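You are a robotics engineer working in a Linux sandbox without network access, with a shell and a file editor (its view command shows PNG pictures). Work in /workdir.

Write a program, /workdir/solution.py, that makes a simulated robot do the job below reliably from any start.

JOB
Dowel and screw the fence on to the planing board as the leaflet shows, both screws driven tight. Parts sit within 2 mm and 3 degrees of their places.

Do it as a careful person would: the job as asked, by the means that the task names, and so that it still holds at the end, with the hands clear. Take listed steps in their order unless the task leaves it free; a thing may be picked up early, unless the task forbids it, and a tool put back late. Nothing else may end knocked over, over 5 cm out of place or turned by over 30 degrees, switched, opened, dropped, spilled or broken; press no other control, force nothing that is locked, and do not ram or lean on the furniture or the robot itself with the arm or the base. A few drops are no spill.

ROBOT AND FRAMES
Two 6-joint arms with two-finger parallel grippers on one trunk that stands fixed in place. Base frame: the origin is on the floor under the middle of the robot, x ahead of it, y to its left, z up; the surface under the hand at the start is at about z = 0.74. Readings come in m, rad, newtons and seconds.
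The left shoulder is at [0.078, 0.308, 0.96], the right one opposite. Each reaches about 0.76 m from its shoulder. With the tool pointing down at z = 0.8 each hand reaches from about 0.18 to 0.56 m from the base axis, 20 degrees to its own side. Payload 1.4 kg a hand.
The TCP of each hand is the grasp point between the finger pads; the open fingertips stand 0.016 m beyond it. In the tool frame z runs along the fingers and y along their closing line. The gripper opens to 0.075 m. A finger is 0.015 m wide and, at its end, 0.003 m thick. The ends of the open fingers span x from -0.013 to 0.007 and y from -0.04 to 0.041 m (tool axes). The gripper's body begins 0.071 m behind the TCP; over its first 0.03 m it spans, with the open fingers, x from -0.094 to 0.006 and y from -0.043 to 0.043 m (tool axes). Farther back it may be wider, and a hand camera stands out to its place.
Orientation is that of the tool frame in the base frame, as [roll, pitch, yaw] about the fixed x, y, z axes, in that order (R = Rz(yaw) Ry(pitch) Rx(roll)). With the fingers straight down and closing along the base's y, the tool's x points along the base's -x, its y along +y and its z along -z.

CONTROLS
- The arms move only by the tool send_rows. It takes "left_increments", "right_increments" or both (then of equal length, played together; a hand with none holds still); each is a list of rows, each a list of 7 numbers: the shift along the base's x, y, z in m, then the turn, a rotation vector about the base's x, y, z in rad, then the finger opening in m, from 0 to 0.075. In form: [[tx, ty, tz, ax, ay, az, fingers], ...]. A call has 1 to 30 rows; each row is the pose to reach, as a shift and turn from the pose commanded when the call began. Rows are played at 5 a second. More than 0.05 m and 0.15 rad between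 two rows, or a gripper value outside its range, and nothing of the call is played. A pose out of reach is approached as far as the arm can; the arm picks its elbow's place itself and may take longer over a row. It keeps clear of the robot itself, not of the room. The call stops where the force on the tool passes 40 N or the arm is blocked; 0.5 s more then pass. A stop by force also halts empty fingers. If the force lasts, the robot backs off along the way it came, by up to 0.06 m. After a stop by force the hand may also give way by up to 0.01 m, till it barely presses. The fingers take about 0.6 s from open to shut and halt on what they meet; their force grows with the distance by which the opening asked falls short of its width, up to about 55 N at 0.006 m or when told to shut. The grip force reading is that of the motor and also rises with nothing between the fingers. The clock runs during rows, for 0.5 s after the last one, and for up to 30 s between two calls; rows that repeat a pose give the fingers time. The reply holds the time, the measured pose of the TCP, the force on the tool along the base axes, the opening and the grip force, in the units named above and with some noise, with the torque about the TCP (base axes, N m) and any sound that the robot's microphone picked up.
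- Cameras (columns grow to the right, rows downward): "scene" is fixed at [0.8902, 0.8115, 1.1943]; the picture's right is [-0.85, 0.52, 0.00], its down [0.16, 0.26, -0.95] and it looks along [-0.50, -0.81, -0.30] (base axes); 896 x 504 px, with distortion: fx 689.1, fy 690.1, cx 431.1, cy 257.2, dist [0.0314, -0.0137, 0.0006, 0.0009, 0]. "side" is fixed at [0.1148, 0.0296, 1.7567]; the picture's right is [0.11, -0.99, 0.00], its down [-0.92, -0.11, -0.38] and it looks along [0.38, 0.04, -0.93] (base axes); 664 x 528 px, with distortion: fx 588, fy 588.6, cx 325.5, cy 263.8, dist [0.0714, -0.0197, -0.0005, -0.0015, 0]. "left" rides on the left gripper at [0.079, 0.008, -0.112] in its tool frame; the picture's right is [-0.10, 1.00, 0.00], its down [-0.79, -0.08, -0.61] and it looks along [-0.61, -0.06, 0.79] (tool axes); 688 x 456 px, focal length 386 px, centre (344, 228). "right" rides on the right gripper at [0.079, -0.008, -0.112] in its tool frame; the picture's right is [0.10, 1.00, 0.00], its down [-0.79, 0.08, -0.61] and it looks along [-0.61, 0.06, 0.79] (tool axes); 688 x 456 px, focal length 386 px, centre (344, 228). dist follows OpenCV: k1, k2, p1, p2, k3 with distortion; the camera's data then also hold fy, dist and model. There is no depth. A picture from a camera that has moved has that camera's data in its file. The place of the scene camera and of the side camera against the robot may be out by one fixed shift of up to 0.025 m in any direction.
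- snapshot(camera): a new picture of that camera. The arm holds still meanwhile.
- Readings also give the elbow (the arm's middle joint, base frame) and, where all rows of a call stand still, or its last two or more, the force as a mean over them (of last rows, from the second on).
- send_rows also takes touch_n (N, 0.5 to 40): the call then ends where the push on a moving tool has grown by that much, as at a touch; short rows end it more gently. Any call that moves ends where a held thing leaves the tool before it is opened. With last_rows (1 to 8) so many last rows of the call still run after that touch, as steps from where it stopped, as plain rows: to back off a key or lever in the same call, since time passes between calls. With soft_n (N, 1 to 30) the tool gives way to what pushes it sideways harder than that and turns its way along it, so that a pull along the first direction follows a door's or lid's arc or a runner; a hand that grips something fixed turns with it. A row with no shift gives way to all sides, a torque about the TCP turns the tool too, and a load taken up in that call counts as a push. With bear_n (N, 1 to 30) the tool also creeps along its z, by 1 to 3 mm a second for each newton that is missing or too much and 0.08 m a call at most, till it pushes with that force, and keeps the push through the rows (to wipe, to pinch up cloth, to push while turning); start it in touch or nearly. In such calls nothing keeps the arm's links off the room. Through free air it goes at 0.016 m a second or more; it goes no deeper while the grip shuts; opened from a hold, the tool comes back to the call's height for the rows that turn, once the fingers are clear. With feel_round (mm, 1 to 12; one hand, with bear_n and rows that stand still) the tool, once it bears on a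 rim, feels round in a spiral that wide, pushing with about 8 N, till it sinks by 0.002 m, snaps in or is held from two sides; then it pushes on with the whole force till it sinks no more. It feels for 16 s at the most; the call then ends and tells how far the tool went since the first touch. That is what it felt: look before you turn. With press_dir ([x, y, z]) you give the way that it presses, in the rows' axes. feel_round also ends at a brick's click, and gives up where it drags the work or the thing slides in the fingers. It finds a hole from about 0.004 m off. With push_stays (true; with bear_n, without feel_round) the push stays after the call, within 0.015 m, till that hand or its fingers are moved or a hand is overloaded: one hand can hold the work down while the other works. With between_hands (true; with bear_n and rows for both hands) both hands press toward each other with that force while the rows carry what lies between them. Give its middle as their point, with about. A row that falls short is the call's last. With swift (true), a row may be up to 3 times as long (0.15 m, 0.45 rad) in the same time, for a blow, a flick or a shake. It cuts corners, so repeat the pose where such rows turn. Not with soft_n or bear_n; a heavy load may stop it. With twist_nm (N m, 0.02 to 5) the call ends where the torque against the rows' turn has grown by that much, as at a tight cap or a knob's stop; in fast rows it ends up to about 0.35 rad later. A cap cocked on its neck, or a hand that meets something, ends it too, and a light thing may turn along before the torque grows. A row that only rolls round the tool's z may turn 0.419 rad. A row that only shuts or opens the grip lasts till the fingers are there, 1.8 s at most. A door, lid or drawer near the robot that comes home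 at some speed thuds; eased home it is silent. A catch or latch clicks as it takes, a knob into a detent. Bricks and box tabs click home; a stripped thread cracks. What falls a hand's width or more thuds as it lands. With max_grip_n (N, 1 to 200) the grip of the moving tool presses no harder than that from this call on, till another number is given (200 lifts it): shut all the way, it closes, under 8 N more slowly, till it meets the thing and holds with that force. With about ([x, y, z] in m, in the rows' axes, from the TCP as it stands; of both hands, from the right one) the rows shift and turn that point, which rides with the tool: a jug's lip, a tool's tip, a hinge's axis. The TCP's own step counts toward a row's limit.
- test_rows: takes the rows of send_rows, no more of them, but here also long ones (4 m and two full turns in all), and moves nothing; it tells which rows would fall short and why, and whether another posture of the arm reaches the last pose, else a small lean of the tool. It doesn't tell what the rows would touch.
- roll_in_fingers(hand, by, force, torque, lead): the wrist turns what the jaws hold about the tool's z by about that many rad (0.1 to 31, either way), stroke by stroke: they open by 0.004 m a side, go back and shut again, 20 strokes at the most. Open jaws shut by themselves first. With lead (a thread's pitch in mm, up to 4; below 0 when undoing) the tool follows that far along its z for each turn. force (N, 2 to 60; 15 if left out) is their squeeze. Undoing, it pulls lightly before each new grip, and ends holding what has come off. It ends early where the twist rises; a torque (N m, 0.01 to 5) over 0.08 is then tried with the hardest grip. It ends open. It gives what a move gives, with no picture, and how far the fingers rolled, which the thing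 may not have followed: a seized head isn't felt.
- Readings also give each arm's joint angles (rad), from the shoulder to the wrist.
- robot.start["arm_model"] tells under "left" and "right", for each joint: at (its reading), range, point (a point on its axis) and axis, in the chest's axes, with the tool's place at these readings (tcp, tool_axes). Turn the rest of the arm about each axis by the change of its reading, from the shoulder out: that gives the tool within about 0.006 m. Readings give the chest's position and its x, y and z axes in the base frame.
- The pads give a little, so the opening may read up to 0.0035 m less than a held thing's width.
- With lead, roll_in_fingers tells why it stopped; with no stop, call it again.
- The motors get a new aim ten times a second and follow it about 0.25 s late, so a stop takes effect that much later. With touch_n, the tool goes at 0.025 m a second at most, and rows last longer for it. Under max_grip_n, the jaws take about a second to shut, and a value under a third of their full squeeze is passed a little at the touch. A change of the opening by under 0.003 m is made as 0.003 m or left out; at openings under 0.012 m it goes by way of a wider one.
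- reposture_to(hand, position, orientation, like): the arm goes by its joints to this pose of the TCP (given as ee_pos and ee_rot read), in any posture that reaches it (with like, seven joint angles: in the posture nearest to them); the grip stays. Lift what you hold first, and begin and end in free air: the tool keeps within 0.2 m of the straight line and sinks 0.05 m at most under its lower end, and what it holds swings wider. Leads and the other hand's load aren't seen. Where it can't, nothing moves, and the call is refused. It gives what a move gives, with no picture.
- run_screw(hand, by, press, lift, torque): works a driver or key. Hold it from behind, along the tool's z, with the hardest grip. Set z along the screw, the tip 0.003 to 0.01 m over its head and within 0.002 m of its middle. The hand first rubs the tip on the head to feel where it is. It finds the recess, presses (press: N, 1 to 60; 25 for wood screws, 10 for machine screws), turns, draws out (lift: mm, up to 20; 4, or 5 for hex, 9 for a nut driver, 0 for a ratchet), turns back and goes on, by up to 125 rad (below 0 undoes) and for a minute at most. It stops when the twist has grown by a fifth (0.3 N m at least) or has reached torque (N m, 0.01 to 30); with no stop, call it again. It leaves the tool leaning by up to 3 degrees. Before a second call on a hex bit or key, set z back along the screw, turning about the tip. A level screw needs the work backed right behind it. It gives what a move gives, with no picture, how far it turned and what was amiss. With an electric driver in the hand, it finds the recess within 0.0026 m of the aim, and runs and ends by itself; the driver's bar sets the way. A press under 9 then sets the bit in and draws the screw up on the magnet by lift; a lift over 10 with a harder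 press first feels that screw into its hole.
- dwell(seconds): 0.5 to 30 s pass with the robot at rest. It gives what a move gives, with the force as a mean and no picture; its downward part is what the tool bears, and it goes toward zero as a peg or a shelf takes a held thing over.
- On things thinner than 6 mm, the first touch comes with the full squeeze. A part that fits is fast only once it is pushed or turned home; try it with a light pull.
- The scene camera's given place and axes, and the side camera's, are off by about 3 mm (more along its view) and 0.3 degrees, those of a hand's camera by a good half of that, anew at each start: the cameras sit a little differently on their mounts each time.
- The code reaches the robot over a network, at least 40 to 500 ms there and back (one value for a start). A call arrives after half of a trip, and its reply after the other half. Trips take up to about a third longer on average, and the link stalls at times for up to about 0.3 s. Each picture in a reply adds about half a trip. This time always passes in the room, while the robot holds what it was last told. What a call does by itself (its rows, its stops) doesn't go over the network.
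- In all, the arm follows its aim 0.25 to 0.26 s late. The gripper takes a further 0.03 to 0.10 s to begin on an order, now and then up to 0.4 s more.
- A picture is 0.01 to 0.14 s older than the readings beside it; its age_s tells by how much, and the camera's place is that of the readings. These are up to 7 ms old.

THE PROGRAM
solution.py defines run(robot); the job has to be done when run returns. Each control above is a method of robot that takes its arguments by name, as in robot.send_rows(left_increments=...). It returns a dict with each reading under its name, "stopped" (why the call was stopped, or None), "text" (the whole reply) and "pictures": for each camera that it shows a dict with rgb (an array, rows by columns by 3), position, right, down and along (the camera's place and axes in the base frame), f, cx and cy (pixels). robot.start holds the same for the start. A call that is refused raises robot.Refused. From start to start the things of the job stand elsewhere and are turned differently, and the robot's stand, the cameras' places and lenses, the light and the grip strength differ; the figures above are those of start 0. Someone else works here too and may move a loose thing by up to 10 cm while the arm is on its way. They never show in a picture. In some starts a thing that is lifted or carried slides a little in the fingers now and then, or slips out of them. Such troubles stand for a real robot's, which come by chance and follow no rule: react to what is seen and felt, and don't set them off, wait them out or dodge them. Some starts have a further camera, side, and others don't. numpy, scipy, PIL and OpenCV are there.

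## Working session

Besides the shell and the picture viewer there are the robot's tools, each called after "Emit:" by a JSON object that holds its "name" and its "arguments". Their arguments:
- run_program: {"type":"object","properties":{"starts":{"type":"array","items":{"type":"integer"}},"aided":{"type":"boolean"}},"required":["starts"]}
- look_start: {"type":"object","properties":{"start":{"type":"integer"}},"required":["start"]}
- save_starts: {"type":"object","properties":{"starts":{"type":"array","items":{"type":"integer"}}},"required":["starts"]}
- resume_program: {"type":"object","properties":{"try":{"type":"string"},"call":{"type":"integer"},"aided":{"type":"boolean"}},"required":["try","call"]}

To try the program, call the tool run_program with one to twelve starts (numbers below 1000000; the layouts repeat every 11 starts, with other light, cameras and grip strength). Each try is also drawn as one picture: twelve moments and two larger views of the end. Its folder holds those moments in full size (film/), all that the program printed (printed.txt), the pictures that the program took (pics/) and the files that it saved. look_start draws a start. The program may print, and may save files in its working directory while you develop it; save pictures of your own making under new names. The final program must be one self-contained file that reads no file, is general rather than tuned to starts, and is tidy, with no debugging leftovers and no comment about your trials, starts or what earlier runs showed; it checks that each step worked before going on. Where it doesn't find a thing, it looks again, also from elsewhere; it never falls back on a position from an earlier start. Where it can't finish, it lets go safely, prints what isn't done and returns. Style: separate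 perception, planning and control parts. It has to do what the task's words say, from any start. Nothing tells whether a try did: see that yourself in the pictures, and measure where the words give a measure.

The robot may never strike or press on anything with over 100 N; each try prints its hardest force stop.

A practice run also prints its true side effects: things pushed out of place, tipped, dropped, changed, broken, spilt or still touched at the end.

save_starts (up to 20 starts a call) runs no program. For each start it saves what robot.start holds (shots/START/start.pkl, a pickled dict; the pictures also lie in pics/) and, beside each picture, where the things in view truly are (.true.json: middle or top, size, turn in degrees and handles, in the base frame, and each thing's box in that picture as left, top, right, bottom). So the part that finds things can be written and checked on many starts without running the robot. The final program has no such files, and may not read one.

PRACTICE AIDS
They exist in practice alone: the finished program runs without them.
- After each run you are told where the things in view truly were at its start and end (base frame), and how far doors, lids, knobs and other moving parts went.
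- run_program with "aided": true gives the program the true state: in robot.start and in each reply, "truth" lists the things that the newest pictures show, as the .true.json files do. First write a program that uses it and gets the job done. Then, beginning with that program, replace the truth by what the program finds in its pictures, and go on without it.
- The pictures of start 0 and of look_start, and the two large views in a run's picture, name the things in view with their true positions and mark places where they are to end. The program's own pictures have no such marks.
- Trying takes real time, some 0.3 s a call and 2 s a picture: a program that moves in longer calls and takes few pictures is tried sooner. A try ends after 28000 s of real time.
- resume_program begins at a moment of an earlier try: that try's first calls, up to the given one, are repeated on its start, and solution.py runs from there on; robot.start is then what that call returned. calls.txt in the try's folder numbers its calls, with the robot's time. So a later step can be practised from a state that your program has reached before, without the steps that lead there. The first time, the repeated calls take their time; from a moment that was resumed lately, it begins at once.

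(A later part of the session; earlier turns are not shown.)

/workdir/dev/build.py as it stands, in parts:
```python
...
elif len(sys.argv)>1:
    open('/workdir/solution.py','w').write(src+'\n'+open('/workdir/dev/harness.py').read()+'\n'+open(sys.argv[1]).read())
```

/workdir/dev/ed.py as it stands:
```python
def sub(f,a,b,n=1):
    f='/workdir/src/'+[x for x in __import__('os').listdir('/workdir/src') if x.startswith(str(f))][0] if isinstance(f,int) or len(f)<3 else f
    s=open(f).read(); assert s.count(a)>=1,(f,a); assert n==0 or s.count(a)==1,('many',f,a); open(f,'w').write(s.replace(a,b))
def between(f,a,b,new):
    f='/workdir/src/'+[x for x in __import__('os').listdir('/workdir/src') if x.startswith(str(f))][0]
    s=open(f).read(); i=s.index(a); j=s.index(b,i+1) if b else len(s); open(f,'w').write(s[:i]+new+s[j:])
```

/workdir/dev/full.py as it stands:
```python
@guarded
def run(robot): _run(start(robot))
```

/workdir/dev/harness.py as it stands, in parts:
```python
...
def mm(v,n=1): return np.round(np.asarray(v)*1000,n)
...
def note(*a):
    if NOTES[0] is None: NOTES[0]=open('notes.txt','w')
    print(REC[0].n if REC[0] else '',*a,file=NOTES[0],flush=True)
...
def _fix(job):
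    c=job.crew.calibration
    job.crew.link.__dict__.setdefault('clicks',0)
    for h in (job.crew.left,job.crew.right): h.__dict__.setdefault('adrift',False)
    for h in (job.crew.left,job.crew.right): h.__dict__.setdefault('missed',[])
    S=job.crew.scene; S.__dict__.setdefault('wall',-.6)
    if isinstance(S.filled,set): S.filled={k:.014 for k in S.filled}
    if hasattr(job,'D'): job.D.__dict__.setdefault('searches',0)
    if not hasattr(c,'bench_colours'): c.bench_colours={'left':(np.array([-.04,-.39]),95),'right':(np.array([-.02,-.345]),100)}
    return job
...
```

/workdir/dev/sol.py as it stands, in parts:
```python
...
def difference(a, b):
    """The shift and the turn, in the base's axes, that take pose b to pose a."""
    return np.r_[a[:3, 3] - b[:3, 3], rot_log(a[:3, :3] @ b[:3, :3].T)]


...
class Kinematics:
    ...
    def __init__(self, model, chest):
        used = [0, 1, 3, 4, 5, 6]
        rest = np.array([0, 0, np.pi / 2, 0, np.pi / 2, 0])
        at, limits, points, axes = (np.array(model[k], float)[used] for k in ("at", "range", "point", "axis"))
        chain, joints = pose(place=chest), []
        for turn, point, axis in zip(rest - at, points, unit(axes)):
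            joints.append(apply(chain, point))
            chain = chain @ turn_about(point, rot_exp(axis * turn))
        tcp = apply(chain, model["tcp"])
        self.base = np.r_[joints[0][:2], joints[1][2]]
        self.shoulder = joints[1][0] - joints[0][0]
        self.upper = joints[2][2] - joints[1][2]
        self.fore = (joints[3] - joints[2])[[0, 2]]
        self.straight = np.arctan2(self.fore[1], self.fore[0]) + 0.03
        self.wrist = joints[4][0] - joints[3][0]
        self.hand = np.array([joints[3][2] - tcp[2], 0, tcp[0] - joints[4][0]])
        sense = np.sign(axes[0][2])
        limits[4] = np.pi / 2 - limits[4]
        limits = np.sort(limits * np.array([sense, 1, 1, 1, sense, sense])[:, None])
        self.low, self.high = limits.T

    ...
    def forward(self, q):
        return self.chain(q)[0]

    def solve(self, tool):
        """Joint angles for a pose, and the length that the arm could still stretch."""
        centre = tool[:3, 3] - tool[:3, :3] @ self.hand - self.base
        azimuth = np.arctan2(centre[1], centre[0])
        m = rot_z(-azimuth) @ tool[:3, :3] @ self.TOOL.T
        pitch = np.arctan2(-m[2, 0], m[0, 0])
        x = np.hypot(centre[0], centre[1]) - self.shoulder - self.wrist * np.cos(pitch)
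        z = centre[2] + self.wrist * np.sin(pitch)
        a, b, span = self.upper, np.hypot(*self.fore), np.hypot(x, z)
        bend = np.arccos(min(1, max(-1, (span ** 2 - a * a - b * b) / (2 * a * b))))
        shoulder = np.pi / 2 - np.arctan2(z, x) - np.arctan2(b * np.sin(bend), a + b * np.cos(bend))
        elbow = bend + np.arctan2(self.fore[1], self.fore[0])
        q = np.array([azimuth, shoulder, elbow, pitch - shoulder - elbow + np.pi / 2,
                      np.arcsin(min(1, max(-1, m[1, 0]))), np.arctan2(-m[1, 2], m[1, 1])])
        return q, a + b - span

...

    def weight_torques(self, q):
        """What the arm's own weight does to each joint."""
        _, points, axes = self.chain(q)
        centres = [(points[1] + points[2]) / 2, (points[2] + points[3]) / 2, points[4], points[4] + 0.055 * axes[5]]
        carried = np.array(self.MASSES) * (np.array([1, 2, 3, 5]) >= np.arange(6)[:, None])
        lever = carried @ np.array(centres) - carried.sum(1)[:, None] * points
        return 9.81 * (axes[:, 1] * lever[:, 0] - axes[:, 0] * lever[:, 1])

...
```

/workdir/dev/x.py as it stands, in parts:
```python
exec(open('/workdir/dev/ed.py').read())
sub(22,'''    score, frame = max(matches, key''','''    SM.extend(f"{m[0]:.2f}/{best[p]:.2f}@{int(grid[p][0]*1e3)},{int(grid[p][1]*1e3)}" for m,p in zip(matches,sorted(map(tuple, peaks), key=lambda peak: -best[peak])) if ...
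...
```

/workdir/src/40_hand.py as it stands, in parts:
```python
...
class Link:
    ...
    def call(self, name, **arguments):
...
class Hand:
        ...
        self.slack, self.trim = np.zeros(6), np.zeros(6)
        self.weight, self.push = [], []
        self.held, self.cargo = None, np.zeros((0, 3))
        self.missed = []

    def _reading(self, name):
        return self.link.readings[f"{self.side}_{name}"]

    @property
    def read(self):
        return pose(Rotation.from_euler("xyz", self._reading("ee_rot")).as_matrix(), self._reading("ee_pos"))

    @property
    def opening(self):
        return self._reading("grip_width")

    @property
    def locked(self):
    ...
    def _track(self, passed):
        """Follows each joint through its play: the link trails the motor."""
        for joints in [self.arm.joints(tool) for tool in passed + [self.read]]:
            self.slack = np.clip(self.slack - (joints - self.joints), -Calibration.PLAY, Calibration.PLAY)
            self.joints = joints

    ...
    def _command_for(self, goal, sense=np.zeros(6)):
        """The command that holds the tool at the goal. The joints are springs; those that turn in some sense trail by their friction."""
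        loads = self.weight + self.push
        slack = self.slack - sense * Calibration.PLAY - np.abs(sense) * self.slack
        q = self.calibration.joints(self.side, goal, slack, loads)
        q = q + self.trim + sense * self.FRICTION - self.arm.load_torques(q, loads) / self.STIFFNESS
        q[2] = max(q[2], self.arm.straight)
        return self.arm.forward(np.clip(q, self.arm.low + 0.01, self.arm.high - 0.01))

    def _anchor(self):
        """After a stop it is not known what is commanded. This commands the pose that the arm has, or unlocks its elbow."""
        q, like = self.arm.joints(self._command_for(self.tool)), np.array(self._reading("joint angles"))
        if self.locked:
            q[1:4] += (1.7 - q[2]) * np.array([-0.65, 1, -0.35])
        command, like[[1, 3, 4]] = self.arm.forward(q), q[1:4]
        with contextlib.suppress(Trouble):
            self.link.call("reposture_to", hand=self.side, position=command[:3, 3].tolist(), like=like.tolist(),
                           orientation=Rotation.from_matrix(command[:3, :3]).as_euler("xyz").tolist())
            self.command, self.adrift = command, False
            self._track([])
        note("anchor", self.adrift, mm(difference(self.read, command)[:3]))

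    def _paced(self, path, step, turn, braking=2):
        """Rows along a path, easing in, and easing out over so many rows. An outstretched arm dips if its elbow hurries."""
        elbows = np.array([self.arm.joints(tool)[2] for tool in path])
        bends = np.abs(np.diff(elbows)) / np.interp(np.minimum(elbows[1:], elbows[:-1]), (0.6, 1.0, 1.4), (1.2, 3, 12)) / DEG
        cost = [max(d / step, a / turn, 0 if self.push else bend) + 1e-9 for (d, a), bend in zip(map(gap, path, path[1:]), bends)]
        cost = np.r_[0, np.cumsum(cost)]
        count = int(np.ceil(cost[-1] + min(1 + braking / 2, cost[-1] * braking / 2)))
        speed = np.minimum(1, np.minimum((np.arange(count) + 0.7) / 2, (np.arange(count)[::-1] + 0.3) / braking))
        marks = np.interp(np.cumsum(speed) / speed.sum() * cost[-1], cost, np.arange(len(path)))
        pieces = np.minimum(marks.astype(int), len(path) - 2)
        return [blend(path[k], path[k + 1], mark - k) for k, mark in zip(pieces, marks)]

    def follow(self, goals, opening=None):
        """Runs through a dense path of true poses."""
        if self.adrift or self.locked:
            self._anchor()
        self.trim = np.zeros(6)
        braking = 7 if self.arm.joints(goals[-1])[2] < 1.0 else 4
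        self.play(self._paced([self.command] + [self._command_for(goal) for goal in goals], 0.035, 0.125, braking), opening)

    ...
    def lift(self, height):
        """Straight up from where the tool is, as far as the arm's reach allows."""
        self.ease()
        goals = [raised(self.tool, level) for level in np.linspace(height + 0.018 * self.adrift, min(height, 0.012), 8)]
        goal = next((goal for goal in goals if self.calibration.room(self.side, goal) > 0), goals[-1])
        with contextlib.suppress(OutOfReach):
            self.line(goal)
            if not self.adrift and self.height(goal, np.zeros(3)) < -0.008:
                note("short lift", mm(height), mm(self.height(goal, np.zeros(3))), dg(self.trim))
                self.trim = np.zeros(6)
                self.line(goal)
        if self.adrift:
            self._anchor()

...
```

```bash
cd /workdir; python3 - <<'E'
exec(open('/workdir/dev/ed.py').read())
between(40,"""    @property
    def locked(self):""","""    @property
    def posture(self):""","")
between(40,"    def _anchor(self):","    def _paced(",'''    def _anchor(self):
        """After a stop it is not known what is commanded. This commands the pose that the arm has."""
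        command = self._command_for(self.tool)
        with contextlib.suppress(Trouble):
            self.link.call("reposture_to", hand=self.side, position=command[:3, 3].tolist(), like=list(self._reading("joint angles")),
                           orientation=Rotation.from_matrix(command[:3, :3]).as_euler("xyz").tolist())
            self.command, self.adrift = command, False
            self._track([])
        note("anchor", self.adrift, mm(difference(self.read, command)[:3]))

''')
sub(40,"        if self.adrift or self.locked:","        if self.adrift:")
sub(40,"""        q[2] = max(q[2], self.arm.straight)
        return self.arm.forward(np.clip(q, self.arm.low + 0.01, self.arm.high - 0.01))""","""        return self.arm.forward(self.arm.limited(q))""")
sub(10,"self.fore[0]) + 0.03\n","self.fore[0])\n")
sub(10,"""    def weight_torques(self, q):""","""    def limited(self, q):
        \"\"\"The nearest angles inside the stops and with the elbow bent: one that snaps through straight stays locked.\"\"\"
        bend = max(0.0, self.straight + 0.14 - q[2])
        return np.clip(q + bend * np.array([0, -0.5, 1, -0.5, 0, 0]), self.low + 0.01, self.high - 0.01)

    def weight_torques(self, q):""")
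sub(10,"elbow = bend + np.arctan2(self.fore[1], self.fore[0])","elbow = bend + self.straight")
E
grep -n "straight" src/*.py | grep -v '"""'; sed -n 60,100p src/40_hand.py | head -50; grep -n "def between" -A8 dev/ed.py
```

```text
src/10_arm.py:35:        self.straight = np.arctan2(self.fore[1], self.fore[0])
src/10_arm.py:71:        elbow = bend + self.straight
src/10_arm.py:85:        bend = max(0.0, self.straight + 0.14 - q[2])
    def tool(self):
        return self.calibration.true(self.posture)

    def look(self):
        picture = self.link.call("snapshot", camera=self.side)["pictures"][self.side]
        self._track([])
        return View(picture, self.read, self.posture, self.opening, self.calibration)

    def _track(self, passed):
        """Follows each joint through its play: the link trails the motor."""
        for joints in [self.arm.joints(tool) for tool in passed + [self.read]]:
            self.slack = np.clip(self.slack - (joints - self.joints), -Calibration.PLAY, Calibration.PLAY)
            self.joints = joints

    def play(self, commands, opening=None, **options):
        """Sends commanded poses as rows. If they are cut short, the command is taken from the readings."""
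        if opening is not None:
            self.asked = opening
        while commands:
            rows = [[*difference(command, self.command), self.asked] for command in commands[:30]]
            count = next((k for k, row in enumerate(rows) if norm(row[3:6]) > 2.4), len(rows))
            reply = self.link.call("send_rows", **{f"{self.side}_increments": np.array(rows[:count]).tolist()}, **options)
            if reply["stopped"] or "out of reach" in reply["text"]:
                self._track([])
                self.command, self.push, self.trim, self.adrift = self.read, [], np.zeros(6), True
                if "left the tool" in reply["text"]:
                    self.unload()
                if not reply["stopped"]:
                    raise OutOfReach(f"a pose is out of the {self.side} arm's reach")
                raise Trouble(f"the {self.side} arm's move was cut short ({reply['stopped']})")
            self._track([] if self.push else commands[:count][:-3])
            self.command, commands = commands[count - 1], commands[count:]

    def _command_for(self, goal, sense=np.zeros(6)):
        """The command that holds the tool at the goal. The joints are springs; those that turn in some sense trail by their friction."""
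        loads = self.weight + self.push
        slack = self.slack - sense * Calibration.PLAY - np.abs(sense) * self.slack
        q = self.calibration.joints(self.side, goal, slack, loads)
        q = q + self.trim + sense * self.FRICTION - self.arm.load_torques(q, loads) / self.STIFFNESS
        return self.arm.forward(self.arm.limited(q))

4:def between(f,a,b,new):
5-    f='/workdir/src/'+[x for x in __import__('os').listdir('/workdir/src') if x.startswith(str(f))][0]
6-    s=open(f).read(); i=s.index(a); j=s.index(b,i+1) if b else len(s); open(f,'w').write(s[:i]+new+s[j:])
```

```bash
cd /workdir; python3 - <<'E'
s=open('dev/harness.py').read()
s=s.replace("    S=job.crew.scene; S.__dict__","    for h in (job.crew.left,job.crew.right): h.arm.straight=np.arctan2(h.arm.fore[1],h.arm.fore[0])\n    S=job.crew.scene; S.__dict__")
open('dev/harness.py','w').write(s)
E
cat dev/build.py; python3 dev/build.py dev/full.py; cat src/00_head.py
```

```text
import glob,sys
src=''.join(open(f).read() for f in sorted(glob.glob('/workdir/src/*.py')))
open('/workdir/dev/sol.py','w').write(src)
if len(sys.argv)>1 and sys.argv[1]=='final': open('/workdir/solution.py','w').write(src)
elif len(sys.argv)>1:
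    open('/workdir/solution.py','w').write(src+'\n'+open('/workdir/dev/harness.py').read()+'\n'+open(sys.argv[1]).read())
"""Dowel and screw the fence on to the planing board.

The file has five parts: geometry, the arm's model, perception, planning and
control. The steps of the job follow at the end.
"""
import collections
import contextlib
import functools
import itertools

import cv2
import numpy as np
from scipy import ndimage
from scipy.optimize import least_squares
from scipy.spatial.transform import Rotation

DEG = np.pi / 180
UP = np.array([0.0, 0.0, 1.0])
TABLE = 0.74
HOVER = 0.035
HARDEST_GRIP = 200


class Trouble(Exception):
    """A step did not work out."""


class OutOfReach(Trouble):
    """An arm came only as near to a pose as it could."""


class DeadEnd(Trouble):
    """A step did not work out, and trying again won't help."""


# =============================================================================
# Geometry
# =============================================================================

def rot_x(a):
    c, s = np.cos(a), np.sin(a)
    return np.array([[1, 0, 0], [0, c, -s], [0, s, c]])


def rot_y(a):
    c, s = np.cos(a), np.sin(a)
    return np.array([[c, 0, s], [0, 1, 0], [-s, 0, c]])


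def rot_z(a):
    c, s = np.cos(a), np.sin(a)
    return np.array([[c, -s, 0], [s, c, 0], [0, 0, 1]])


def rot_exp(vector):
    return cv2.Rodrigues(np.array(vector, float))[0]


def rot_log(matrix):
    return Rotation.from_matrix(matrix).as_rotvec()


def pose(rotation=np.eye(3), place=(0, 0, 0)):
    out = np.eye(4)
    out[:3, :3] = rotation
    out[:3, 3] = place
    return out


def flat_pose(x, y, yaw, z=TABLE):
    return pose(rot_z(yaw), (x, y, z))


def inverse(frame):
    return pose(frame[:3, :3].T, -frame[:3, :3].T @ frame[:3, 3])


def apply(frame, points):
    return np.asarray(points, float) @ frame[:3, :3].T + frame[:3, 3]


def twist_exp(twist):
    return pose(rot_exp(twist[3:]), twist[:3])


def twist_log(frame):
    return np.r_[frame[:3, 3], rot_log(frame[:3, :3])]


def shifted(frame, shift):
    return pose(frame[:3, :3], frame[:3, 3] + shift)


def raised(frame, height):
    return shifted(frame, UP * height)


def difference(a, b):
    """The shift and the turn, in the base's axes, that take pose b to pose a."""
    return np.r_[a[:3, 3] - b[:3, 3], rot_log(a[:3, :3] @ b[:3, :3].T)]


def moved(frame, change):
    return pose(rot_exp(change[3:]) @ frame[:3, :3], frame[:3, 3] + change[:3])


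def blend(a, b, share):
    turn = rot_exp(share * rot_log(b[:3, :3] @ a[:3, :3].T))
    return pose(turn @ a[:3, :3], a[:3, 3] + share * (b[:3, 3] - a[:3, 3]))


def gap(a, b):
    """Distance and angle between two poses."""
    return norm(a[:3, 3] - b[:3, 3]), norm(rot_log(a[:3, :3] @ b[:3, :3].T))


def yaw_of(frame):
    return np.arctan2(frame[1, 0], frame[0, 0])


def wrap(angle, period=2 * np.pi):
    return (angle + period / 2) % period - period / 2


def norm(vector):
    return float(np.linalg.norm(vector))


def unit(vectors):
    vectors = np.asarray(vectors, float)
    return vectors / (np.linalg.norm(vectors, axis=-1, keepdims=True) + 1e-12)


def turn_between(a, b):
    """The least rotation that takes direction a to direction b."""
    axis = np.cross(a, b)
    return rot_exp(unit(axis) * np.arctan2(norm(axis), np.dot(a, b)))


def turn_about(point, rotation):
    """The motion that turns things about a point."""
    return pose(rotation, point - rotation @ point)


def adjoint(frame):
    """Takes a twist about the frame's origin and axes into the parent frame."""
    rotation = frame[:3, :3]
    lever = np.cross(frame[:3, 3], rotation.T).T
    return np.block([[rotation, lever], [np.zeros((3, 3)), rotation]])


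def spread(shift, turn):
    """Covariance of a twist, from standard deviations in m and rad."""
    return np.diag(np.r_[np.ones(3) * shift, np.ones(3) * turn] ** 2)


def patch(near, far, right, left, height=TABLE, count=4):
    """Points spread over a level rectangle."""
    return np.array(list(itertools.product(np.linspace(near, far, count), np.linspace(right, left, count), [height])))


def aim(yaw, tilt=0.0, side=0.0):
    """Tool orientation: fingers down, swung forward along yaw by tilt and to its left by side."""
    return rot_z(yaw) @ rot_x(side) @ rot_y(-tilt) @ np.diag([-1.0, 1.0, -1.0])
```

Emit:
{"name": "run_program", "arguments": {"starts": [91,92,93,94,95,96,97,99,100,101,219]}}

```text
start 91: the program ran to its end; ended at 1009 s after 644 calls; force stops 5, the hardest at 49 N; side effects: none; picture: runs/075_start91/film.png
truly, at the start (base frame, m): rebated birch bed middle [0.495, -0.13, 0.752], turned 88.0 degrees; walnut fence middle [0.678, 0.076, 0.751], turned -175.0 degrees; wooden dowel middle [0.681, -0.075, 0.744], turned 74.0 degrees; wooden dowel middle [0.544, 0.108, 0.744], turned -156.0 degrees; wood screw middle [0.465, 0.071, 0.763], turned 10.0 degrees; wood screw middle [0.494, 0.076, 0.763], turned 10.0 degrees; walnut peg middle [0.455, 0.321, 0.765], turned 90.0 degrees; walnut peg middle [0.455, 0.289, 0.765], turned 90.0 degrees; walnut peg middle [0.455, 0.257, 0.765], turned 90.0 degrees; peg block middle [0.455, 0.273, 0.751], turned -90.0 degrees; walnut peg middle [0.455, 0.225, 0.765], turned 90.0 degrees; electric cross screwdriver middle [0.617, -0.371, 0.899], turned 0.0 degrees; screw stand middle [0.45, 0.068, 0.756], turned 10.0 degrees; way bar (green end pushed in: it drives in; red: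 o middle [0.617, -0.376, 0.848], slid to 0.005 (shut -0.005, open 0.005); tenoned rail middle [0.635, 0.297, 0.756], turned -91.0 degrees
truly, at the end (base frame, m): rebated birch bed middle [0.494, -0.128, 0.752], turned 88.0 degrees; walnut fence middle [0.516, -0.214, 0.775], turned 178.0 degrees; wooden dowel middle [0.569, -0.216, 0.763], turned -21.0 degrees; wooden dowel middle [0.463, -0.212, 0.763], turned -165.0 degrees; wood screw middle [0.496, -0.213, 0.768], turned 105.0 degrees; wood screw middle [0.536, -0.215, 0.768], turned -7.0 degrees; walnut peg middle [0.455, 0.321, 0.765], turned 90.0 degrees; walnut peg middle [0.455, 0.289, 0.765], turned 90.0 degrees; walnut peg middle [0.455, 0.257, 0.765], turned 90.0 degrees; peg block middle [0.455, 0.273, 0.751], turned -90.0 degrees; walnut peg middle [0.455, 0.225, 0.765], turned 90.0 degrees; electric cross screwdriver middle [0.614, -0.371, 0.899], turned 13.0 degrees; way bar (green end pushed in: it drives in; red: o middle [0.617, -0.375, 0.848], slid to 0.005 (shut -0.005, open 0.005); electric cross screwdriver shaft middle [0.617, -0.37, 0.795], turned to -5254.1 degrees (shut 0.0, open 360.0); tenoned rail middle [0.635, 0.297, 0.756], turned -91.0 degrees; screw stand middle [0.441, 0.064, 0.756], turned 9.0 degrees
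truly, parts that move: way bar (green end pushed in: it drives in; red: o slides from -5 (shut) to 5 (open) mm: 5 at the start, 5 to 5 on the way, 5 at the end; electric cross screwdriver shaft turns from 0 (shut) to 360 (open) degrees: 0 at the start, -5254.1 to 0 on the way, -5254.1 at the end
Trouble: the right arm's move was cut short (stopped in row 5 (right hand): the held thing left the tool; the commanded pose is now the measured one).
The fence is dowelled and screwed on.

start 92: the program ran to its end; ended at 1102 s after 705 calls; force stops 4, the hardest at 45 N; side effects: none; picture: runs/075_start92/film.png
truly, at the start (base frame, m): rebated birch bed middle [0.466, -0.182, 0.752], turned 94.0 degrees; walnut fence middle [0.623, 0.063, 0.751], turned -22.0 degrees; wooden dowel middle [0.333, -0.022, 0.744], turned -166.0 degrees; wooden dowel middle [0.66, -0.018, 0.744], turned 33.0 degrees; wood screw middle [0.446, 0.055, 0.763], turned -27.0 degrees; wood screw middle [0.473, 0.042, 0.763], turned -27.0 degrees; walnut peg middle [0.405, 0.321, 0.765], turned 90.0 degrees; walnut peg middle [0.405, 0.289, 0.765], turned 90.0 degrees; walnut peg middle [0.405, 0.257, 0.765], turned 90.0 degrees; peg block middle [0.405, 0.273, 0.751], turned -90.0 degrees; electric cross screwdriver middle [0.567, -0.371, 0.899], turned 0.0 degrees; walnut peg middle [0.405, 0.225, 0.765], turned 90.0 degrees; way bar (green end pushed in: it drives in; red: o middle [0.567, -0.376, 0.848], slid to 0.005 (shut -0.005, open 0.005); cross screwdriver middle [0.651, -0.37, 0.841], turned 0.0 degrees; tenoned rail middle [0.585, 0.297, 0.756], turned -91.0 degrees; tool block middle [0.61, -0.37, 0.775], turned 0.0 degrees
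truly, at the end (base frame, m): rebated birch bed middle [0.466, -0.183, 0.752], turned 94.0 degrees; walnut fence middle [0.497, -0.266, 0.776], turned 4.0 degrees; wooden dowel middle [0.445, -0.27, 0.763], turned 81.0 degrees; wooden dowel middle [0.55, -0.262, 0.763], turned 102.0 degrees; wood screw middle [0.59, -0.371, 0.813], turned 129.0 degrees; wood screw middle [0.473, 0.042, 0.763], turned -27.0 degrees; walnut peg middle [0.405, 0.321, 0.765], turned 90.0 degrees; walnut peg middle [0.405, 0.289, 0.765], turned 90.0 degrees; electric cross screwdriver middle [0.566, -0.37, 0.899], turned 0.0 degrees; walnut peg middle [0.405, 0.257, 0.765], turned 90.0 degrees; peg block middle [0.405, 0.273, 0.751], turned -90.0 degrees; walnut peg middle [0.405, 0.225, 0.765], turned 90.0 degrees; way bar (green end pushed in: it drives in; red: o middle [0.566, -0.375, 0.848], slid to 0.005 (shut -0.005, open 0.005); electric cross screwdriver shaft middle [0.567, -0.37, 0.795], turned to -631.2 degrees (shut 0.0, open 360.0); cross screwdriver middle [0.652, -0.37, 0.841], turned 0.0 degrees; tool block middle [0.61, -0.37, 0.775], turned 0.0 degrees
truly, parts that move: way bar (green end pushed in: it drives in; red: o slides from -5 (shut) to 5 (open) mm: 5 at the start, 5 to 5 on the way, 5 at the end; electric cross screwdriver shaft turns from 0 (shut) to 360 (open) degrees: 0 at the start, -631.2 to 0.1 on the way, -631.2 at the end
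Trouble: the left arm's move was cut short (stopped in row 7 (left hand): the held thing left the tool; the commanded pose is now the measured one).
Trouble: the left camera doesn't find the work.
Trouble: the left camera doesn't find the work.
Trouble: the left camera doesn't find the work.
Trouble: the left camera doesn't find the work.
Trouble: the left camera doesn't find the work.
Trouble: the left camera doesn't find the work.
Trouble: the driver can't be brought there.
Trouble: the driver can't be brought there.
Trouble: the driver can't be brought there.
Trouble: the driver can't be brought there.
Trouble: the driver sticks in its block.
Not done: screw 1, screw 2.

start 93: the program ran to its end; ended at 916 s after 629 calls; force stops 6, the hardest at 47 N; side effects: none; picture: runs/075_start93/film.png
truly, at the start (base frame, m): rebated birch bed middle [0.433, -0.188, 0.752], turned 91.0 degrees; walnut fence middle [0.661, 0.059, 0.751], turned -10.0 degrees; wooden dowel middle [0.575, -0.013, 0.744], turned 151.0 degrees; wooden dowel middle [0.646, 0.117, 0.744], turned 131.0 degrees; wood screw middle [0.483, 0.035, 0.763], turned 3.0 degrees; wood screw middle [0.513, 0.036, 0.763], turned 3.0 degrees; walnut peg middle [0.405, 0.321, 0.765], turned 90.0 degrees; walnut peg middle [0.405, 0.289, 0.765], turned 90.0 degrees; walnut peg middle [0.405, 0.257, 0.765], turned 90.0 degrees; peg block middle [0.405, 0.273, 0.751], turned -90.0 degrees; electric cross screwdriver middle [0.567, -0.371, 0.899], turned 0.0 degrees; walnut peg middle [0.405, 0.225, 0.765], turned 90.0 degrees; way bar (green end pushed in: it drives in; red: o middle [0.567, -0.376, 0.848], slid to 0.005 (shut -0.005, open 0.005); electric cross screwdriver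 shaft middle [0.567, -0.37, 0.795], turned to 0.0 degrees (shut 0.0, open 360.0); screw stand middle [0.468, 0.033, 0.756], turned 3.0 degrees; cross screwdriver middle [0.651, -0.37, 0.841], turned 0.0 degrees
truly, at the end (base frame, m): rebated birch bed middle [0.433, -0.185, 0.752], turned 91.0 degrees; walnut fence middle [0.46, -0.27, 0.775], turned 1.0 degrees; wooden dowel middle [0.407, -0.271, 0.764], turned -116.0 degrees; wooden dowel middle [0.513, -0.269, 0.764], turned 71.0 degrees; wood screw middle [0.44, -0.27, 0.768], turned 90.0 degrees; wood screw middle [0.48, -0.269, 0.768], turned -38.0 degrees; walnut peg middle [0.405, 0.321, 0.765], turned 90.0 degrees; walnut peg middle [0.405, 0.289, 0.765], turned 90.0 degrees; electric cross screwdriver middle [0.565, -0.369, 0.899], turned 1.0 degrees; walnut peg middle [0.405, 0.257, 0.765], turned 90.0 degrees; peg block middle [0.405, 0.273, 0.751], turned -90.0 degrees; walnut peg middle [0.405, 0.225, 0.765], turned 90.0 degrees; way bar (green end pushed in: it drives in; red: o middle [0.566, -0.374, 0.849], slid to 0.005 (shut -0.005, open 0.005); electric cross screwdriver shaft middle [0.567, -0.37, 0.795], turned to -5260.5 degrees (shut 0.0, open 360.0); cross screwdriver middle [0.651, -0.371, 0.841], turned 0.0 degrees; tool block middle [0.61, -0.37, 0.775], turned 0.0 degrees
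truly, parts that move: way bar (green end pushed in: it drives in; red: o slides from -5 (shut) to 5 (open) mm: 5 at the start, 5 to 5 on the way, 5 at the end; electric cross screwdriver shaft turns from 0 (shut) to 360 (open) degrees: 0 at the start, -5261.1 to 0.6 on the way, -5260.5 at the end
Trouble: the driver sticks in its block.
The fence is dowelled and screwed on.

start 94: the program ran to its end; ended at 1020 s after 694 calls; force stops 5, the hardest at 45 N; side effects: none; picture: runs/075_start94/film.png
truly, at the start (base frame, m): rebated birch bed middle [0.45, 0.013, 0.752], turned 84.0 degrees; walnut fence middle [0.648, 0.022, 0.751], turned -89.0 degrees; wooden dowel middle [0.591, 0.223, 0.744], turned 53.0 degrees; wooden dowel middle [0.599, 0.06, 0.744], turned -106.0 degrees; wood screw middle [0.457, 0.198, 0.763], turned 5.0 degrees; wood screw middle [0.487, 0.2, 0.763], turned 5.0 degrees; electric cross screwdriver middle [0.567, -0.221, 0.899], turned 0.0 degrees; screw stand middle [0.442, 0.196, 0.756], turned 5.0 degrees; walnut peg middle [0.405, 0.375, 0.765], turned 90.0 degrees; way bar (green end pushed in: it drives in; red: o middle [0.567, -0.226, 0.848], slid to 0.005 (shut -0.005, open 0.005); walnut peg middle [0.405, 0.407, 0.765], turned 90.0 degrees; walnut peg middle [0.405, 0.439, 0.765], turned 90.0 degrees; peg block middle [0.405, 0.423, 0.751], turned -90.0 degrees; electric cross screwdriver shaft middle [0.567, -0.22, 0.795], turned to 0.0 degrees (shut 0.0, open 360.0); slotted stile middle [0.525, 0.31, 0.756], turned 1.0 degrees; walnut peg middle [0.405, 0.471, 0.765], turned 90.0 degrees
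truly, at the end (base frame, m): rebated birch bed middle [0.469, -0.009, 0.752], turned 84.0 degrees; walnut fence middle [0.484, -0.096, 0.775], turned -6.0 degrees; wooden dowel middle [0.431, -0.091, 0.763], turned 159.0 degrees; wooden dowel middle [0.537, -0.102, 0.763], turned 131.0 degrees; wood screw middle [0.464, -0.094, 0.768], turned -51.0 degrees; wood screw middle [0.504, -0.099, 0.768], turned 21.0 degrees; walnut peg middle [0.405, 0.375, 0.765], turned 90.0 degrees; peg block middle [0.405, 0.423, 0.751], turned -90.0 degrees; electric cross screwdriver middle [0.57, -0.223, 0.899], turned 1.0 degrees; screw stand middle [0.439, 0.193, 0.756], turned 3.0 degrees; slotted stile middle [0.525, 0.31, 0.756], turned 1.0 degrees; way bar (green end pushed in: it drives in; red: o middle [0.569, -0.227, 0.848], slid to 0.005 (shut -0.005, open 0.005); electric cross screwdriver shaft middle [0.568, -0.22, 0.795], turned to -5833.9 degrees (shut 0.0, open 360.0); tenoned rail middle [0.585, 0.378, 0.756], turned -89.0 degrees; tenoned rail middle [0.585, 0.447, 0.756], turned -91.0 degrees; cross screwdriver middle [0.651, -0.22, 0.841], turned 0.0 degrees
truly, parts that move: way bar (green end pushed in: it drives in; red: o slides from -5 (shut) to 5 (open) mm: 5 at the start, 5 to 5 on the way, 5 at the end; electric cross screwdriver shaft turns from 0 (shut) to 360 (open) degrees: 0 at the start, -5833.9 to 0 on the way, -5833.9 at the end
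The fence is dowelled and screwed on.

start 95: the program ran to its end; ended at 973 s after 649 calls; force stops 6, the hardest at 44 N; side effects: none; picture: runs/075_start95/film.png
truly, at the start (base frame, m): rebated birch bed middle [0.49, -0.086, 0.752], turned 94.0 degrees; walnut fence middle [0.657, 0.101, 0.751], turned 6.0 degrees; wooden dowel middle [0.501, 0.151, 0.744], turned 77.0 degrees; wooden dowel middle [0.645, -0.072, 0.744], turned 63.0 degrees; wood screw middle [0.501, 0.085, 0.763], turned 2.0 degrees; wood screw middle [0.531, 0.086, 0.763], turned 2.0 degrees; walnut peg middle [0.455, 0.275, 0.765], turned 90.0 degrees; walnut peg middle [0.455, 0.307, 0.765], turned 90.0 degrees; screw stand middle [0.486, 0.084, 0.756], turned 2.0 degrees; walnut peg middle [0.455, 0.339, 0.765], turned 90.0 degrees; peg block middle [0.455, 0.323, 0.751], turned -90.0 degrees; walnut peg middle [0.455, 0.371, 0.765], turned 90.0 degrees; slotted stile middle [0.575, 0.21, 0.756], turned 1.0 degrees; tenoned rail middle [0.635, 0.278, 0.756], turned -89.0 degrees; electric cross screwdriver middle [0.617, -0.321, 0.899], turned 0.0 degrees; tenoned rail middle [0.635, 0.347, 0.756], turned -91.0 degrees
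truly, at the end (base frame, m): rebated birch bed middle [0.491, -0.087, 0.752], turned 94.0 degrees; walnut fence middle [0.521, -0.17, 0.775], turned 4.0 degrees; wooden dowel middle [0.468, -0.173, 0.763], turned 52.0 degrees; wooden dowel middle [0.574, -0.166, 0.764], turned 162.0 degrees; wood screw middle [0.501, -0.171, 0.768], turned 1.0 degrees; wood screw middle [0.541, -0.168, 0.768], turned -35.0 degrees; peg block middle [0.455, 0.323, 0.751], turned -90.0 degrees; walnut peg middle [0.455, 0.275, 0.765], turned 90.0 degrees; electric cross screwdriver middle [0.62, -0.317, 0.899], turned 1.0 degrees; way bar (green end pushed in: it drives in; red: o middle [0.619, -0.324, 0.849], slid to 0.005 (shut -0.005, open 0.005); electric cross screwdriver shaft middle [0.618, -0.32, 0.795], turned to -5248.9 degrees (shut 0.0, open 360.0); slotted stile middle [0.575, 0.21, 0.756], turned 1.0 degrees; tenoned rail middle [0.635, 0.347, 0.756], turned -91.0 degrees; tenoned rail middle [0.635, 0.278, 0.756], turned -89.0 degrees; tool block middle [0.66, -0.32, 0.775], turned 0.0 degrees; cross screwdriver middle [0.701, -0.32, 0.841], turned 0.0 degrees
truly, parts that move: way bar (green end pushed in: it drives in; red: o slides from -5 (shut) to 5 (open) mm: 5 at the start, 5 to 5 on the way, 5 at the end; electric cross screwdriver shaft turns from 0 (shut) to 360 (open) degrees: 0 at the start, -5249.2 to 0.1 on the way, -5248.9 at the end
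The fence is dowelled and screwed on.

start 96: the program ran to its end; ended at 937 s after 609 calls; force stops 6, the hardest at 44 N; side effects: none; picture: runs/075_start96/film.png
truly, at the start (base frame, m): rebated birch bed middle [0.46, -0.131, 0.752], turned 89.0 degrees; walnut fence middle [0.635, 0.087, 0.751], turned 180.0 degrees; wooden dowel middle [0.496, 0.128, 0.744], turned 168.0 degrees; wooden dowel middle [0.673, 0.026, 0.744], turned -153.0 degrees; wood screw middle [0.473, 0.036, 0.763], turned 2.0 degrees; wood screw middle [0.503, 0.037, 0.763], turned 2.0 degrees; screw stand middle [0.458, 0.035, 0.756], turned 2.0 degrees; walnut peg middle [0.405, 0.275, 0.765], turned 90.0 degrees; walnut peg middle [0.405, 0.307, 0.765], turned 90.0 degrees; slotted stile middle [0.525, 0.21, 0.756], turned 1.0 degrees; peg block middle [0.405, 0.323, 0.751], turned -90.0 degrees; walnut peg middle [0.405, 0.339, 0.765], turned 90.0 degrees; electric cross screwdriver middle [0.567, -0.321, 0.899], turned 0.0 degrees; way bar (green end pushed in: it drives in; red: o middle [0.567, -0.326, 0.848], slid to 0.005 (shut -0.005, open 0.005); walnut peg middle [0.405, 0.371, 0.765], turned 90.0 degrees; electric cross screwdriver shaft middle [0.567, -0.32, 0.795], turned to 0.0 degrees (shut 0.0, open 360.0)
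truly, at the end (base frame, m): rebated birch bed middle [0.459, -0.129, 0.752], turned 89.0 degrees; walnut fence middle [0.481, -0.215, 0.775], turned 179.0 degrees; wooden dowel middle [0.429, -0.213, 0.763], turned 70.0 degrees; wooden dowel middle [0.534, -0.216, 0.763], turned 92.0 degrees; wood screw middle [0.462, -0.214, 0.768], turned -32.0 degrees; wood screw middle [0.501, -0.215, 0.768], turned 49.0 degrees; walnut peg middle [0.405, 0.371, 0.765], turned 90.0 degrees; walnut peg middle [0.405, 0.339, 0.765], turned 90.0 degrees; walnut peg middle [0.405, 0.307, 0.765], turned 90.0 degrees; peg block middle [0.405, 0.323, 0.751], turned -90.0 degrees; walnut peg middle [0.405, 0.275, 0.765], turned 90.0 degrees; electric cross screwdriver middle [0.568, -0.322, 0.899], turned 0.0 degrees; way bar (green end pushed in: it drives in; red: o middle [0.568, -0.326, 0.848], slid to 0.005 (shut -0.005, open 0.005); electric cross screwdriver shaft middle [0.567, -0.32, 0.795], turned to -5206.1 degrees (shut 0.0, open 360.0); slotted stile middle [0.525, 0.21, 0.756], turned 1.0 degrees; tenoned rail middle [0.585, 0.347, 0.756], turned -91.0 degrees
truly, parts that move: way bar (green end pushed in: it drives in; red: o slides from -5 (shut) to 5 (open) mm: 5 at the start, 5 to 5 on the way, 5 at the end; electric cross screwdriver shaft turns from 0 (shut) to 360 (open) degrees: 0 at the start, -5206.4 to 0 on the way, -5206.1 at the end
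The fence is dowelled and screwed on.

start 97: the program ran to its end; ended at 852 s after 594 calls; force stops 5, the hardest at 47 N; side effects: none; picture: runs/075_start97/film.png
truly, at the start (base frame, m): rebated birch bed middle [0.443, -0.069, 0.752], turned 85.0 degrees; walnut fence middle [0.773, 0.116, 0.751], turned -38.0 degrees; wooden dowel middle [0.624, -0.034, 0.744], turned 15.0 degrees; wooden dowel middle [0.558, 0.175, 0.744], turned -10.0 degrees; wood screw middle [0.481, 0.126, 0.763], turned 9.0 degrees; wood screw middle [0.511, 0.131, 0.763], turned 9.0 degrees; walnut peg middle [0.405, 0.421, 0.765], turned 90.0 degrees; walnut peg middle [0.405, 0.389, 0.765], turned 90.0 degrees; walnut peg middle [0.405, 0.357, 0.765], turned 90.0 degrees; peg block middle [0.405, 0.373, 0.751], turned -90.0 degrees; walnut peg middle [0.405, 0.325, 0.765], turned 90.0 degrees; electric cross screwdriver middle [0.567, -0.271, 0.899], turned 0.0 degrees; way bar (green end pushed in: it drives in; red: o middle [0.567, -0.275, 0.848], slid to 0.005 (shut -0.005, open 0.005); electric cross screwdriver shaft middle [0.567, -0.27, 0.795], turned to 0.0 degrees (shut 0.0, open 360.0); tenoned rail middle [0.585, 0.397, 0.756], turned -91.0 degrees; slotted stile middle [0.525, 0.26, 0.756], turned 1.0 degrees
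truly, at the end (base frame, m): rebated birch bed middle [0.442, -0.067, 0.752], turned 85.0 degrees; walnut fence middle [0.46, -0.154, 0.775], turned -5.0 degrees; wooden dowel middle [0.512, -0.159, 0.763], turned 158.0 degrees; wooden dowel middle [0.407, -0.149, 0.763], turned 115.0 degrees; wood screw middle [0.44, -0.152, 0.768], turned -19.0 degrees; wood screw middle [0.48, -0.156, 0.768], turned -66.0 degrees; walnut peg middle [0.405, 0.389, 0.765], turned 90.0 degrees; walnut peg middle [0.405, 0.357, 0.765], turned 90.0 degrees; walnut peg middle [0.405, 0.421, 0.765], turned 90.0 degrees; walnut peg middle [0.405, 0.325, 0.765], turned 90.0 degrees; peg block middle [0.405, 0.373, 0.751], turned -90.0 degrees; electric cross screwdriver middle [0.566, -0.269, 0.899], turned 1.0 degrees; way bar (green end pushed in: it drives in; red: o middle [0.566, -0.274, 0.848], slid to 0.005 (shut -0.005, open 0.005); electric cross screwdriver shaft middle [0.567, -0.269, 0.795], turned to -5285.7 degrees (shut 0.0, open 360.0); slotted stile middle [0.525, 0.26, 0.756], turned 1.0 degrees; tenoned rail middle [0.585, 0.397, 0.756], turned -91.0 degrees
truly, parts that move: way bar (green end pushed in: it drives in; red: o slides from -5 (shut) to 5 (open) mm: 5 at the start, 5 to 5 on the way, 5 at the end; electric cross screwdriver shaft turns from 0 (shut) to 360 (open) degrees: 0 at the start, -5286.2 to 0.2 on the way, -5285.7 at the end
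The fence is dowelled and screwed on.

start 99: the program ran to its end; ended at 1009 s after 647 calls; force stops 4, the hardest at 47 N; side effects: none; picture: runs/075_start99/film.png
truly, at the start (base frame, m): rebated birch bed middle [0.449, -0.182, 0.752], turned 95.0 degrees; walnut fence middle [0.638, 0.02, 0.751], turned -179.0 degrees; wooden dowel middle [0.609, -0.084, 0.744], turned 139.0 degrees; wooden dowel middle [0.605, 0.083, 0.744], turned 42.0 degrees; wood screw middle [0.443, 0.083, 0.763], turned 11.0 degrees; wood screw middle [0.473, 0.088, 0.763], turned 11.0 degrees; walnut peg middle [0.405, 0.321, 0.765], turned 90.0 degrees; walnut peg middle [0.405, 0.289, 0.765], turned 90.0 degrees; walnut peg middle [0.405, 0.257, 0.765], turned 90.0 degrees; peg block middle [0.405, 0.273, 0.751], turned -90.0 degrees; electric cross screwdriver middle [0.567, -0.371, 0.899], turned 0.0 degrees; walnut peg middle [0.405, 0.225, 0.765], turned 90.0 degrees; way bar (green end pushed in: it drives in; red: o middle [0.567, -0.376, 0.848], slid to 0.005 (shut -0.005, open 0.005); electric cross screwdriver shaft middle [0.567, -0.37, 0.795], turned to 0.0 degrees (shut 0.0, open 360.0); cross screwdriver middle [0.651, -0.37, 0.841], turned 0.0 degrees; tool block middle [0.61, -0.37, 0.775], turned 0.0 degrees
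truly, at the end (base frame, m): rebated birch bed middle [0.449, -0.181, 0.752], turned 95.0 degrees; walnut fence middle [0.481, -0.263, 0.775], turned -175.0 degrees; wooden dowel middle [0.534, -0.259, 0.763], turned 84.0 degrees; wooden dowel middle [0.428, -0.268, 0.763], turned 152.0 degrees; wood screw middle [0.461, -0.265, 0.768], turned 9.0 degrees; wood screw middle [0.501, -0.262, 0.768], turned 90.0 degrees; walnut peg middle [0.405, 0.321, 0.765], turned 90.0 degrees; walnut peg middle [0.405, 0.289, 0.765], turned 90.0 degrees; walnut peg middle [0.405, 0.257, 0.765], turned 90.0 degrees; peg block middle [0.405, 0.273, 0.751], turned -90.0 degrees; electric cross screwdriver middle [0.569, -0.369, 0.899], turned 1.0 degrees; walnut peg middle [0.405, 0.225, 0.765], turned 90.0 degrees; way bar (green end pushed in: it drives in; red: o middle [0.568, -0.374, 0.849], slid to 0.005 (shut -0.005, open 0.005); electric cross screwdriver shaft middle [0.568, -0.37, 0.795], turned to -5115.1 degrees (shut 0.0, open 360.0); cross screwdriver middle [0.651, -0.37, 0.841], turned 0.0 degrees; tenoned rail middle [0.585, 0.297, 0.756], turned -91.0 degrees
truly, parts that move: way bar (green end pushed in: it drives in; red: o slides from -5 (shut) to 5 (open) mm: 5 at the start, 5 to 5 on the way, 5 at the end; electric cross screwdriver shaft turns from 0 (shut) to 360 (open) degrees: 0 at the start, -5116 to 0.7 on the way, -5115.1 at the end
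Trouble: the right arm's move was cut short (stopped in row 5 (right hand): the held thing left the tool; the commanded pose is now the measured one).
The fence is dowelled and screwed on.

start 100: the program ran to its end; ended at 858 s after 582 calls; force stops 6, the hardest at 47 N; side effects: none; picture: runs/075_start100/film.png
truly, at the start (base frame, m): rebated birch bed middle [0.47, -0.165, 0.752], turned 90.0 degrees; walnut fence middle [0.652, 0.048, 0.751], turned 56.0 degrees; wooden dowel middle [0.593, -0.059, 0.744], turned -145.0 degrees; wooden dowel middle [0.509, -0.008, 0.744], turned 62.0 degrees; wood screw middle [0.503, 0.072, 0.763], turned -13.0 degrees; wood screw middle [0.532, 0.065, 0.763], turned -13.0 degrees; walnut peg middle [0.405, 0.321, 0.765], turned 90.0 degrees; walnut peg middle [0.405, 0.289, 0.765], turned 90.0 degrees; walnut peg middle [0.405, 0.257, 0.765], turned 90.0 degrees; peg block middle [0.405, 0.273, 0.751], turned -90.0 degrees; walnut peg middle [0.405, 0.225, 0.765], turned 90.0 degrees; electric cross screwdriver middle [0.567, -0.371, 0.899], turned 0.0 degrees; way bar (green end pushed in: it drives in; red: o middle [0.567, -0.376, 0.848], slid to 0.005 (shut -0.005, open 0.005); screw stand middle [0.488, 0.075, 0.756], turned -13.0 degrees; electric cross screwdriver shaft middle [0.567, -0.37, 0.795], turned to 0.0 degrees (shut 0.0, open 360.0); tenoned rail middle [0.585, 0.297, 0.756], turned -91.0 degrees
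truly, at the end (base frame, m): rebated birch bed middle [0.47, -0.163, 0.752], turned 90.0 degrees; walnut fence middle [0.494, -0.248, 0.775], turned 0.0 degrees; wooden dowel middle [0.547, -0.248, 0.763], turned 80.0 degrees; wooden dowel middle [0.441, -0.248, 0.763], turned 109.0 degrees; wood screw middle [0.474, -0.248, 0.768], turned 21.0 degrees; wood screw middle [0.514, -0.248, 0.768], turned 171.0 degrees; walnut peg middle [0.405, 0.321, 0.765], turned 90.0 degrees; walnut peg middle [0.405, 0.289, 0.765], turned 90.0 degrees; electric cross screwdriver middle [0.568, -0.368, 0.899], turned 0.0 degrees; walnut peg middle [0.405, 0.257, 0.765], turned 90.0 degrees; peg block middle [0.405, 0.273, 0.751], turned -90.0 degrees; walnut peg middle [0.405, 0.225, 0.765], turned 90.0 degrees; way bar (green end pushed in: it drives in; red: o middle [0.568, -0.374, 0.849], slid to 0.005 (shut -0.005, open 0.005); electric cross screwdriver shaft middle [0.568, -0.37, 0.795], turned to -5324.3 degrees (shut 0.0, open 360.0); cross screwdriver middle [0.651, -0.37, 0.841], turned 0.0 degrees; tool block middle [0.61, -0.37, 0.775], turned 0.0 degrees
truly, parts that move: way bar (green end pushed in: it drives in; red: o slides from -5 (shut) to 5 (open) mm: 5 at the start, 5 to 5 on the way, 5 at the end; electric cross screwdriver shaft turns from 0 (shut) to 360 (open) degrees: 0 at the start, -5324.3 to 0 on the way, -5324.3 at the end
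The fence is dowelled and screwed on.

start 101: the program ran to its end; ended at 950 s after 650 calls; force stops 6, the hardest at 53 N; side effects: none; picture: runs/075_start101/film.png
truly, at the start (base frame, m): rebated birch bed middle [0.498, -0.112, 0.752], turned 92.0 degrees; walnut fence middle [0.658, -0.045, 0.751], turned -97.0 degrees; wooden dowel middle [0.386, 0.113, 0.744], turned -49.0 degrees; wooden dowel middle [0.625, 0.141, 0.744], turned 142.0 degrees; wood screw middle [0.504, 0.104, 0.763], turned 8.0 degrees; wood screw middle [0.533, 0.108, 0.763], turned 8.0 degrees; walnut peg middle [0.455, 0.371, 0.765], turned 90.0 degrees; walnut peg middle [0.455, 0.339, 0.765], turned 90.0 degrees; walnut peg middle [0.455, 0.307, 0.765], turned 90.0 degrees; peg block middle [0.455, 0.323, 0.751], turned -90.0 degrees; walnut peg middle [0.455, 0.275, 0.765], turned 90.0 degrees; screw stand middle [0.489, 0.102, 0.756], turned 8.0 degrees; electric cross screwdriver middle [0.617, -0.321, 0.899], turned 0.0 degrees; way bar (green end pushed in: it drives in; red: o middle [0.617, -0.326, 0.848], slid to 0.005 (shut -0.005, open 0.005); electric cross screwdriver shaft middle [0.617, -0.32, 0.795], turned to 0.0 degrees (shut 0.0, open 360.0); tenoned rail middle [0.635, 0.347, 0.756], turned -91.0 degrees
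truly, at the end (base frame, m): rebated birch bed middle [0.498, -0.111, 0.752], turned 92.0 degrees; walnut fence middle [0.526, -0.195, 0.775], turned -178.0 degrees; wooden dowel middle [0.473, -0.197, 0.764], turned 138.0 degrees; wooden dowel middle [0.579, -0.193, 0.763], turned 165.0 degrees; wood screw middle [0.506, -0.196, 0.768], turned 85.0 degrees; wood screw middle [0.546, -0.194, 0.768], turned 106.0 degrees; walnut peg middle [0.455, 0.371, 0.765], turned 90.0 degrees; walnut peg middle [0.455, 0.339, 0.765], turned 90.0 degrees; walnut peg middle [0.455, 0.307, 0.765], turned 90.0 degrees; peg block middle [0.455, 0.323, 0.751], turned -90.0 degrees; walnut peg middle [0.455, 0.275, 0.765], turned 90.0 degrees; electric cross screwdriver middle [0.617, -0.321, 0.899], turned 1.0 degrees; way bar (green end pushed in: it drives in; red: o middle [0.617, -0.326, 0.848], slid to 0.005 (shut -0.005, open 0.005); electric cross screwdriver shaft middle [0.617, -0.321, 0.795], turned to -5011.6 degrees (shut 0.0, open 360.0); slotted stile middle [0.575, 0.21, 0.756], turned 1.0 degrees; screw stand middle [0.485, 0.101, 0.756], turned 7.0 degrees
truly, parts that move: way bar (green end pushed in: it drives in; red: o slides from -5 (shut) to 5 (open) mm: 5 at the start, 5 to 5 on the way, 5 at the end; electric cross screwdriver shaft turns from 0 (shut) to 360 (open) degrees: 0 at the start, -5011.8 to 0 on the way, -5011.6 at the end
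The fence is dowelled and screwed on.

start 219: the program ran to its end; ended at 1332 s after 746 calls; force stops 7, the hardest at 47 N; side effects: none; picture: runs/075_start219/film.png
truly, at the start (base frame, m): rebated birch bed middle [0.461, -0.191, 0.752], turned 79.0 degrees; walnut fence middle [0.579, 0.031, 0.751], turned 169.0 degrees; wooden dowel middle [0.607, -0.219, 0.744], turned -20.0 degrees; wooden dowel middle [0.719, -0.066, 0.744], turned 171.0 degrees; wood screw middle [0.441, 0.018, 0.763], turned 1.0 degrees; wood screw middle [0.471, 0.019, 0.763], turned 1.0 degrees; electric cross screwdriver middle [0.567, -0.421, 0.899], turned 0.0 degrees; walnut peg middle [0.405, 0.271, 0.765], turned 90.0 degrees; way bar (green end pushed in: it drives in; red: o middle [0.567, -0.426, 0.848], slid to 0.005 (shut -0.005, open 0.005); walnut peg middle [0.405, 0.239, 0.765], turned 90.0 degrees; walnut peg middle [0.405, 0.207, 0.765], turned 90.0 degrees; electric cross screwdriver shaft middle [0.567, -0.42, 0.795], turned to 0.0 degrees (shut 0.0, open 360.0); peg block middle [0.405, 0.223, 0.751], turned -90.0 degrees; walnut peg middle [0.405, 0.175, 0.765], turned 90.0 degrees; cross screwdriver middle [0.651, -0.42, 0.841], turned 0.0 degrees; tool block middle [0.61, -0.42, 0.775], turned 0.0 degrees
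truly, at the end (base frame, m): rebated birch bed middle [0.461, -0.189, 0.752], turned 79.0 degrees; walnut fence middle [0.47, -0.277, 0.775], turned 169.0 degrees; wooden dowel middle [0.418, -0.267, 0.764], turned 80.0 degrees; wooden dowel middle [0.522, -0.287, 0.764], turned -157.0 degrees; wood screw middle [0.45, -0.274, 0.768], turned -10.0 degrees; wood screw middle [0.49, -0.281, 0.768], turned -26.0 degrees; walnut peg middle [0.405, 0.271, 0.765], turned 90.0 degrees; electric cross screwdriver middle [0.569, -0.419, 0.899], turned 2.0 degrees; walnut peg middle [0.405, 0.239, 0.765], turned 90.0 degrees; way bar (green end pushed in: it drives in; red: o middle [0.569, -0.424, 0.849], slid to 0.005 (shut -0.005, open 0.005); walnut peg middle [0.405, 0.207, 0.765], turned 90.0 degrees; peg block middle [0.405, 0.223, 0.751], turned -90.0 degrees; walnut peg middle [0.405, 0.175, 0.765], turned 90.0 degrees; electric cross screwdriver shaft middle [0.568, -0.42, 0.795], turned to -5230.5 degrees (shut 0.0, open 360.0); cross screwdriver middle [0.651, -0.42, 0.841], turned 0.0 degrees; tool block middle [0.61, -0.42, 0.775], turned 0.0 degrees
truly, parts that move: way bar (green end pushed in: it drives in; red: o slides from -5 (shut) to 5 (open) mm: 5 at the start, 5 to 5 on the way, 5 at the end; electric cross screwdriver shaft turns from 0 (shut) to 360 (open) degrees: 0 at the start, -5231.4 to 0.4 on the way, -5230.5 at the end
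Trouble: the dowel is not in its hole.
Trouble: the fence is no longer where it was.
The fence is dowelled and screwed on.
```

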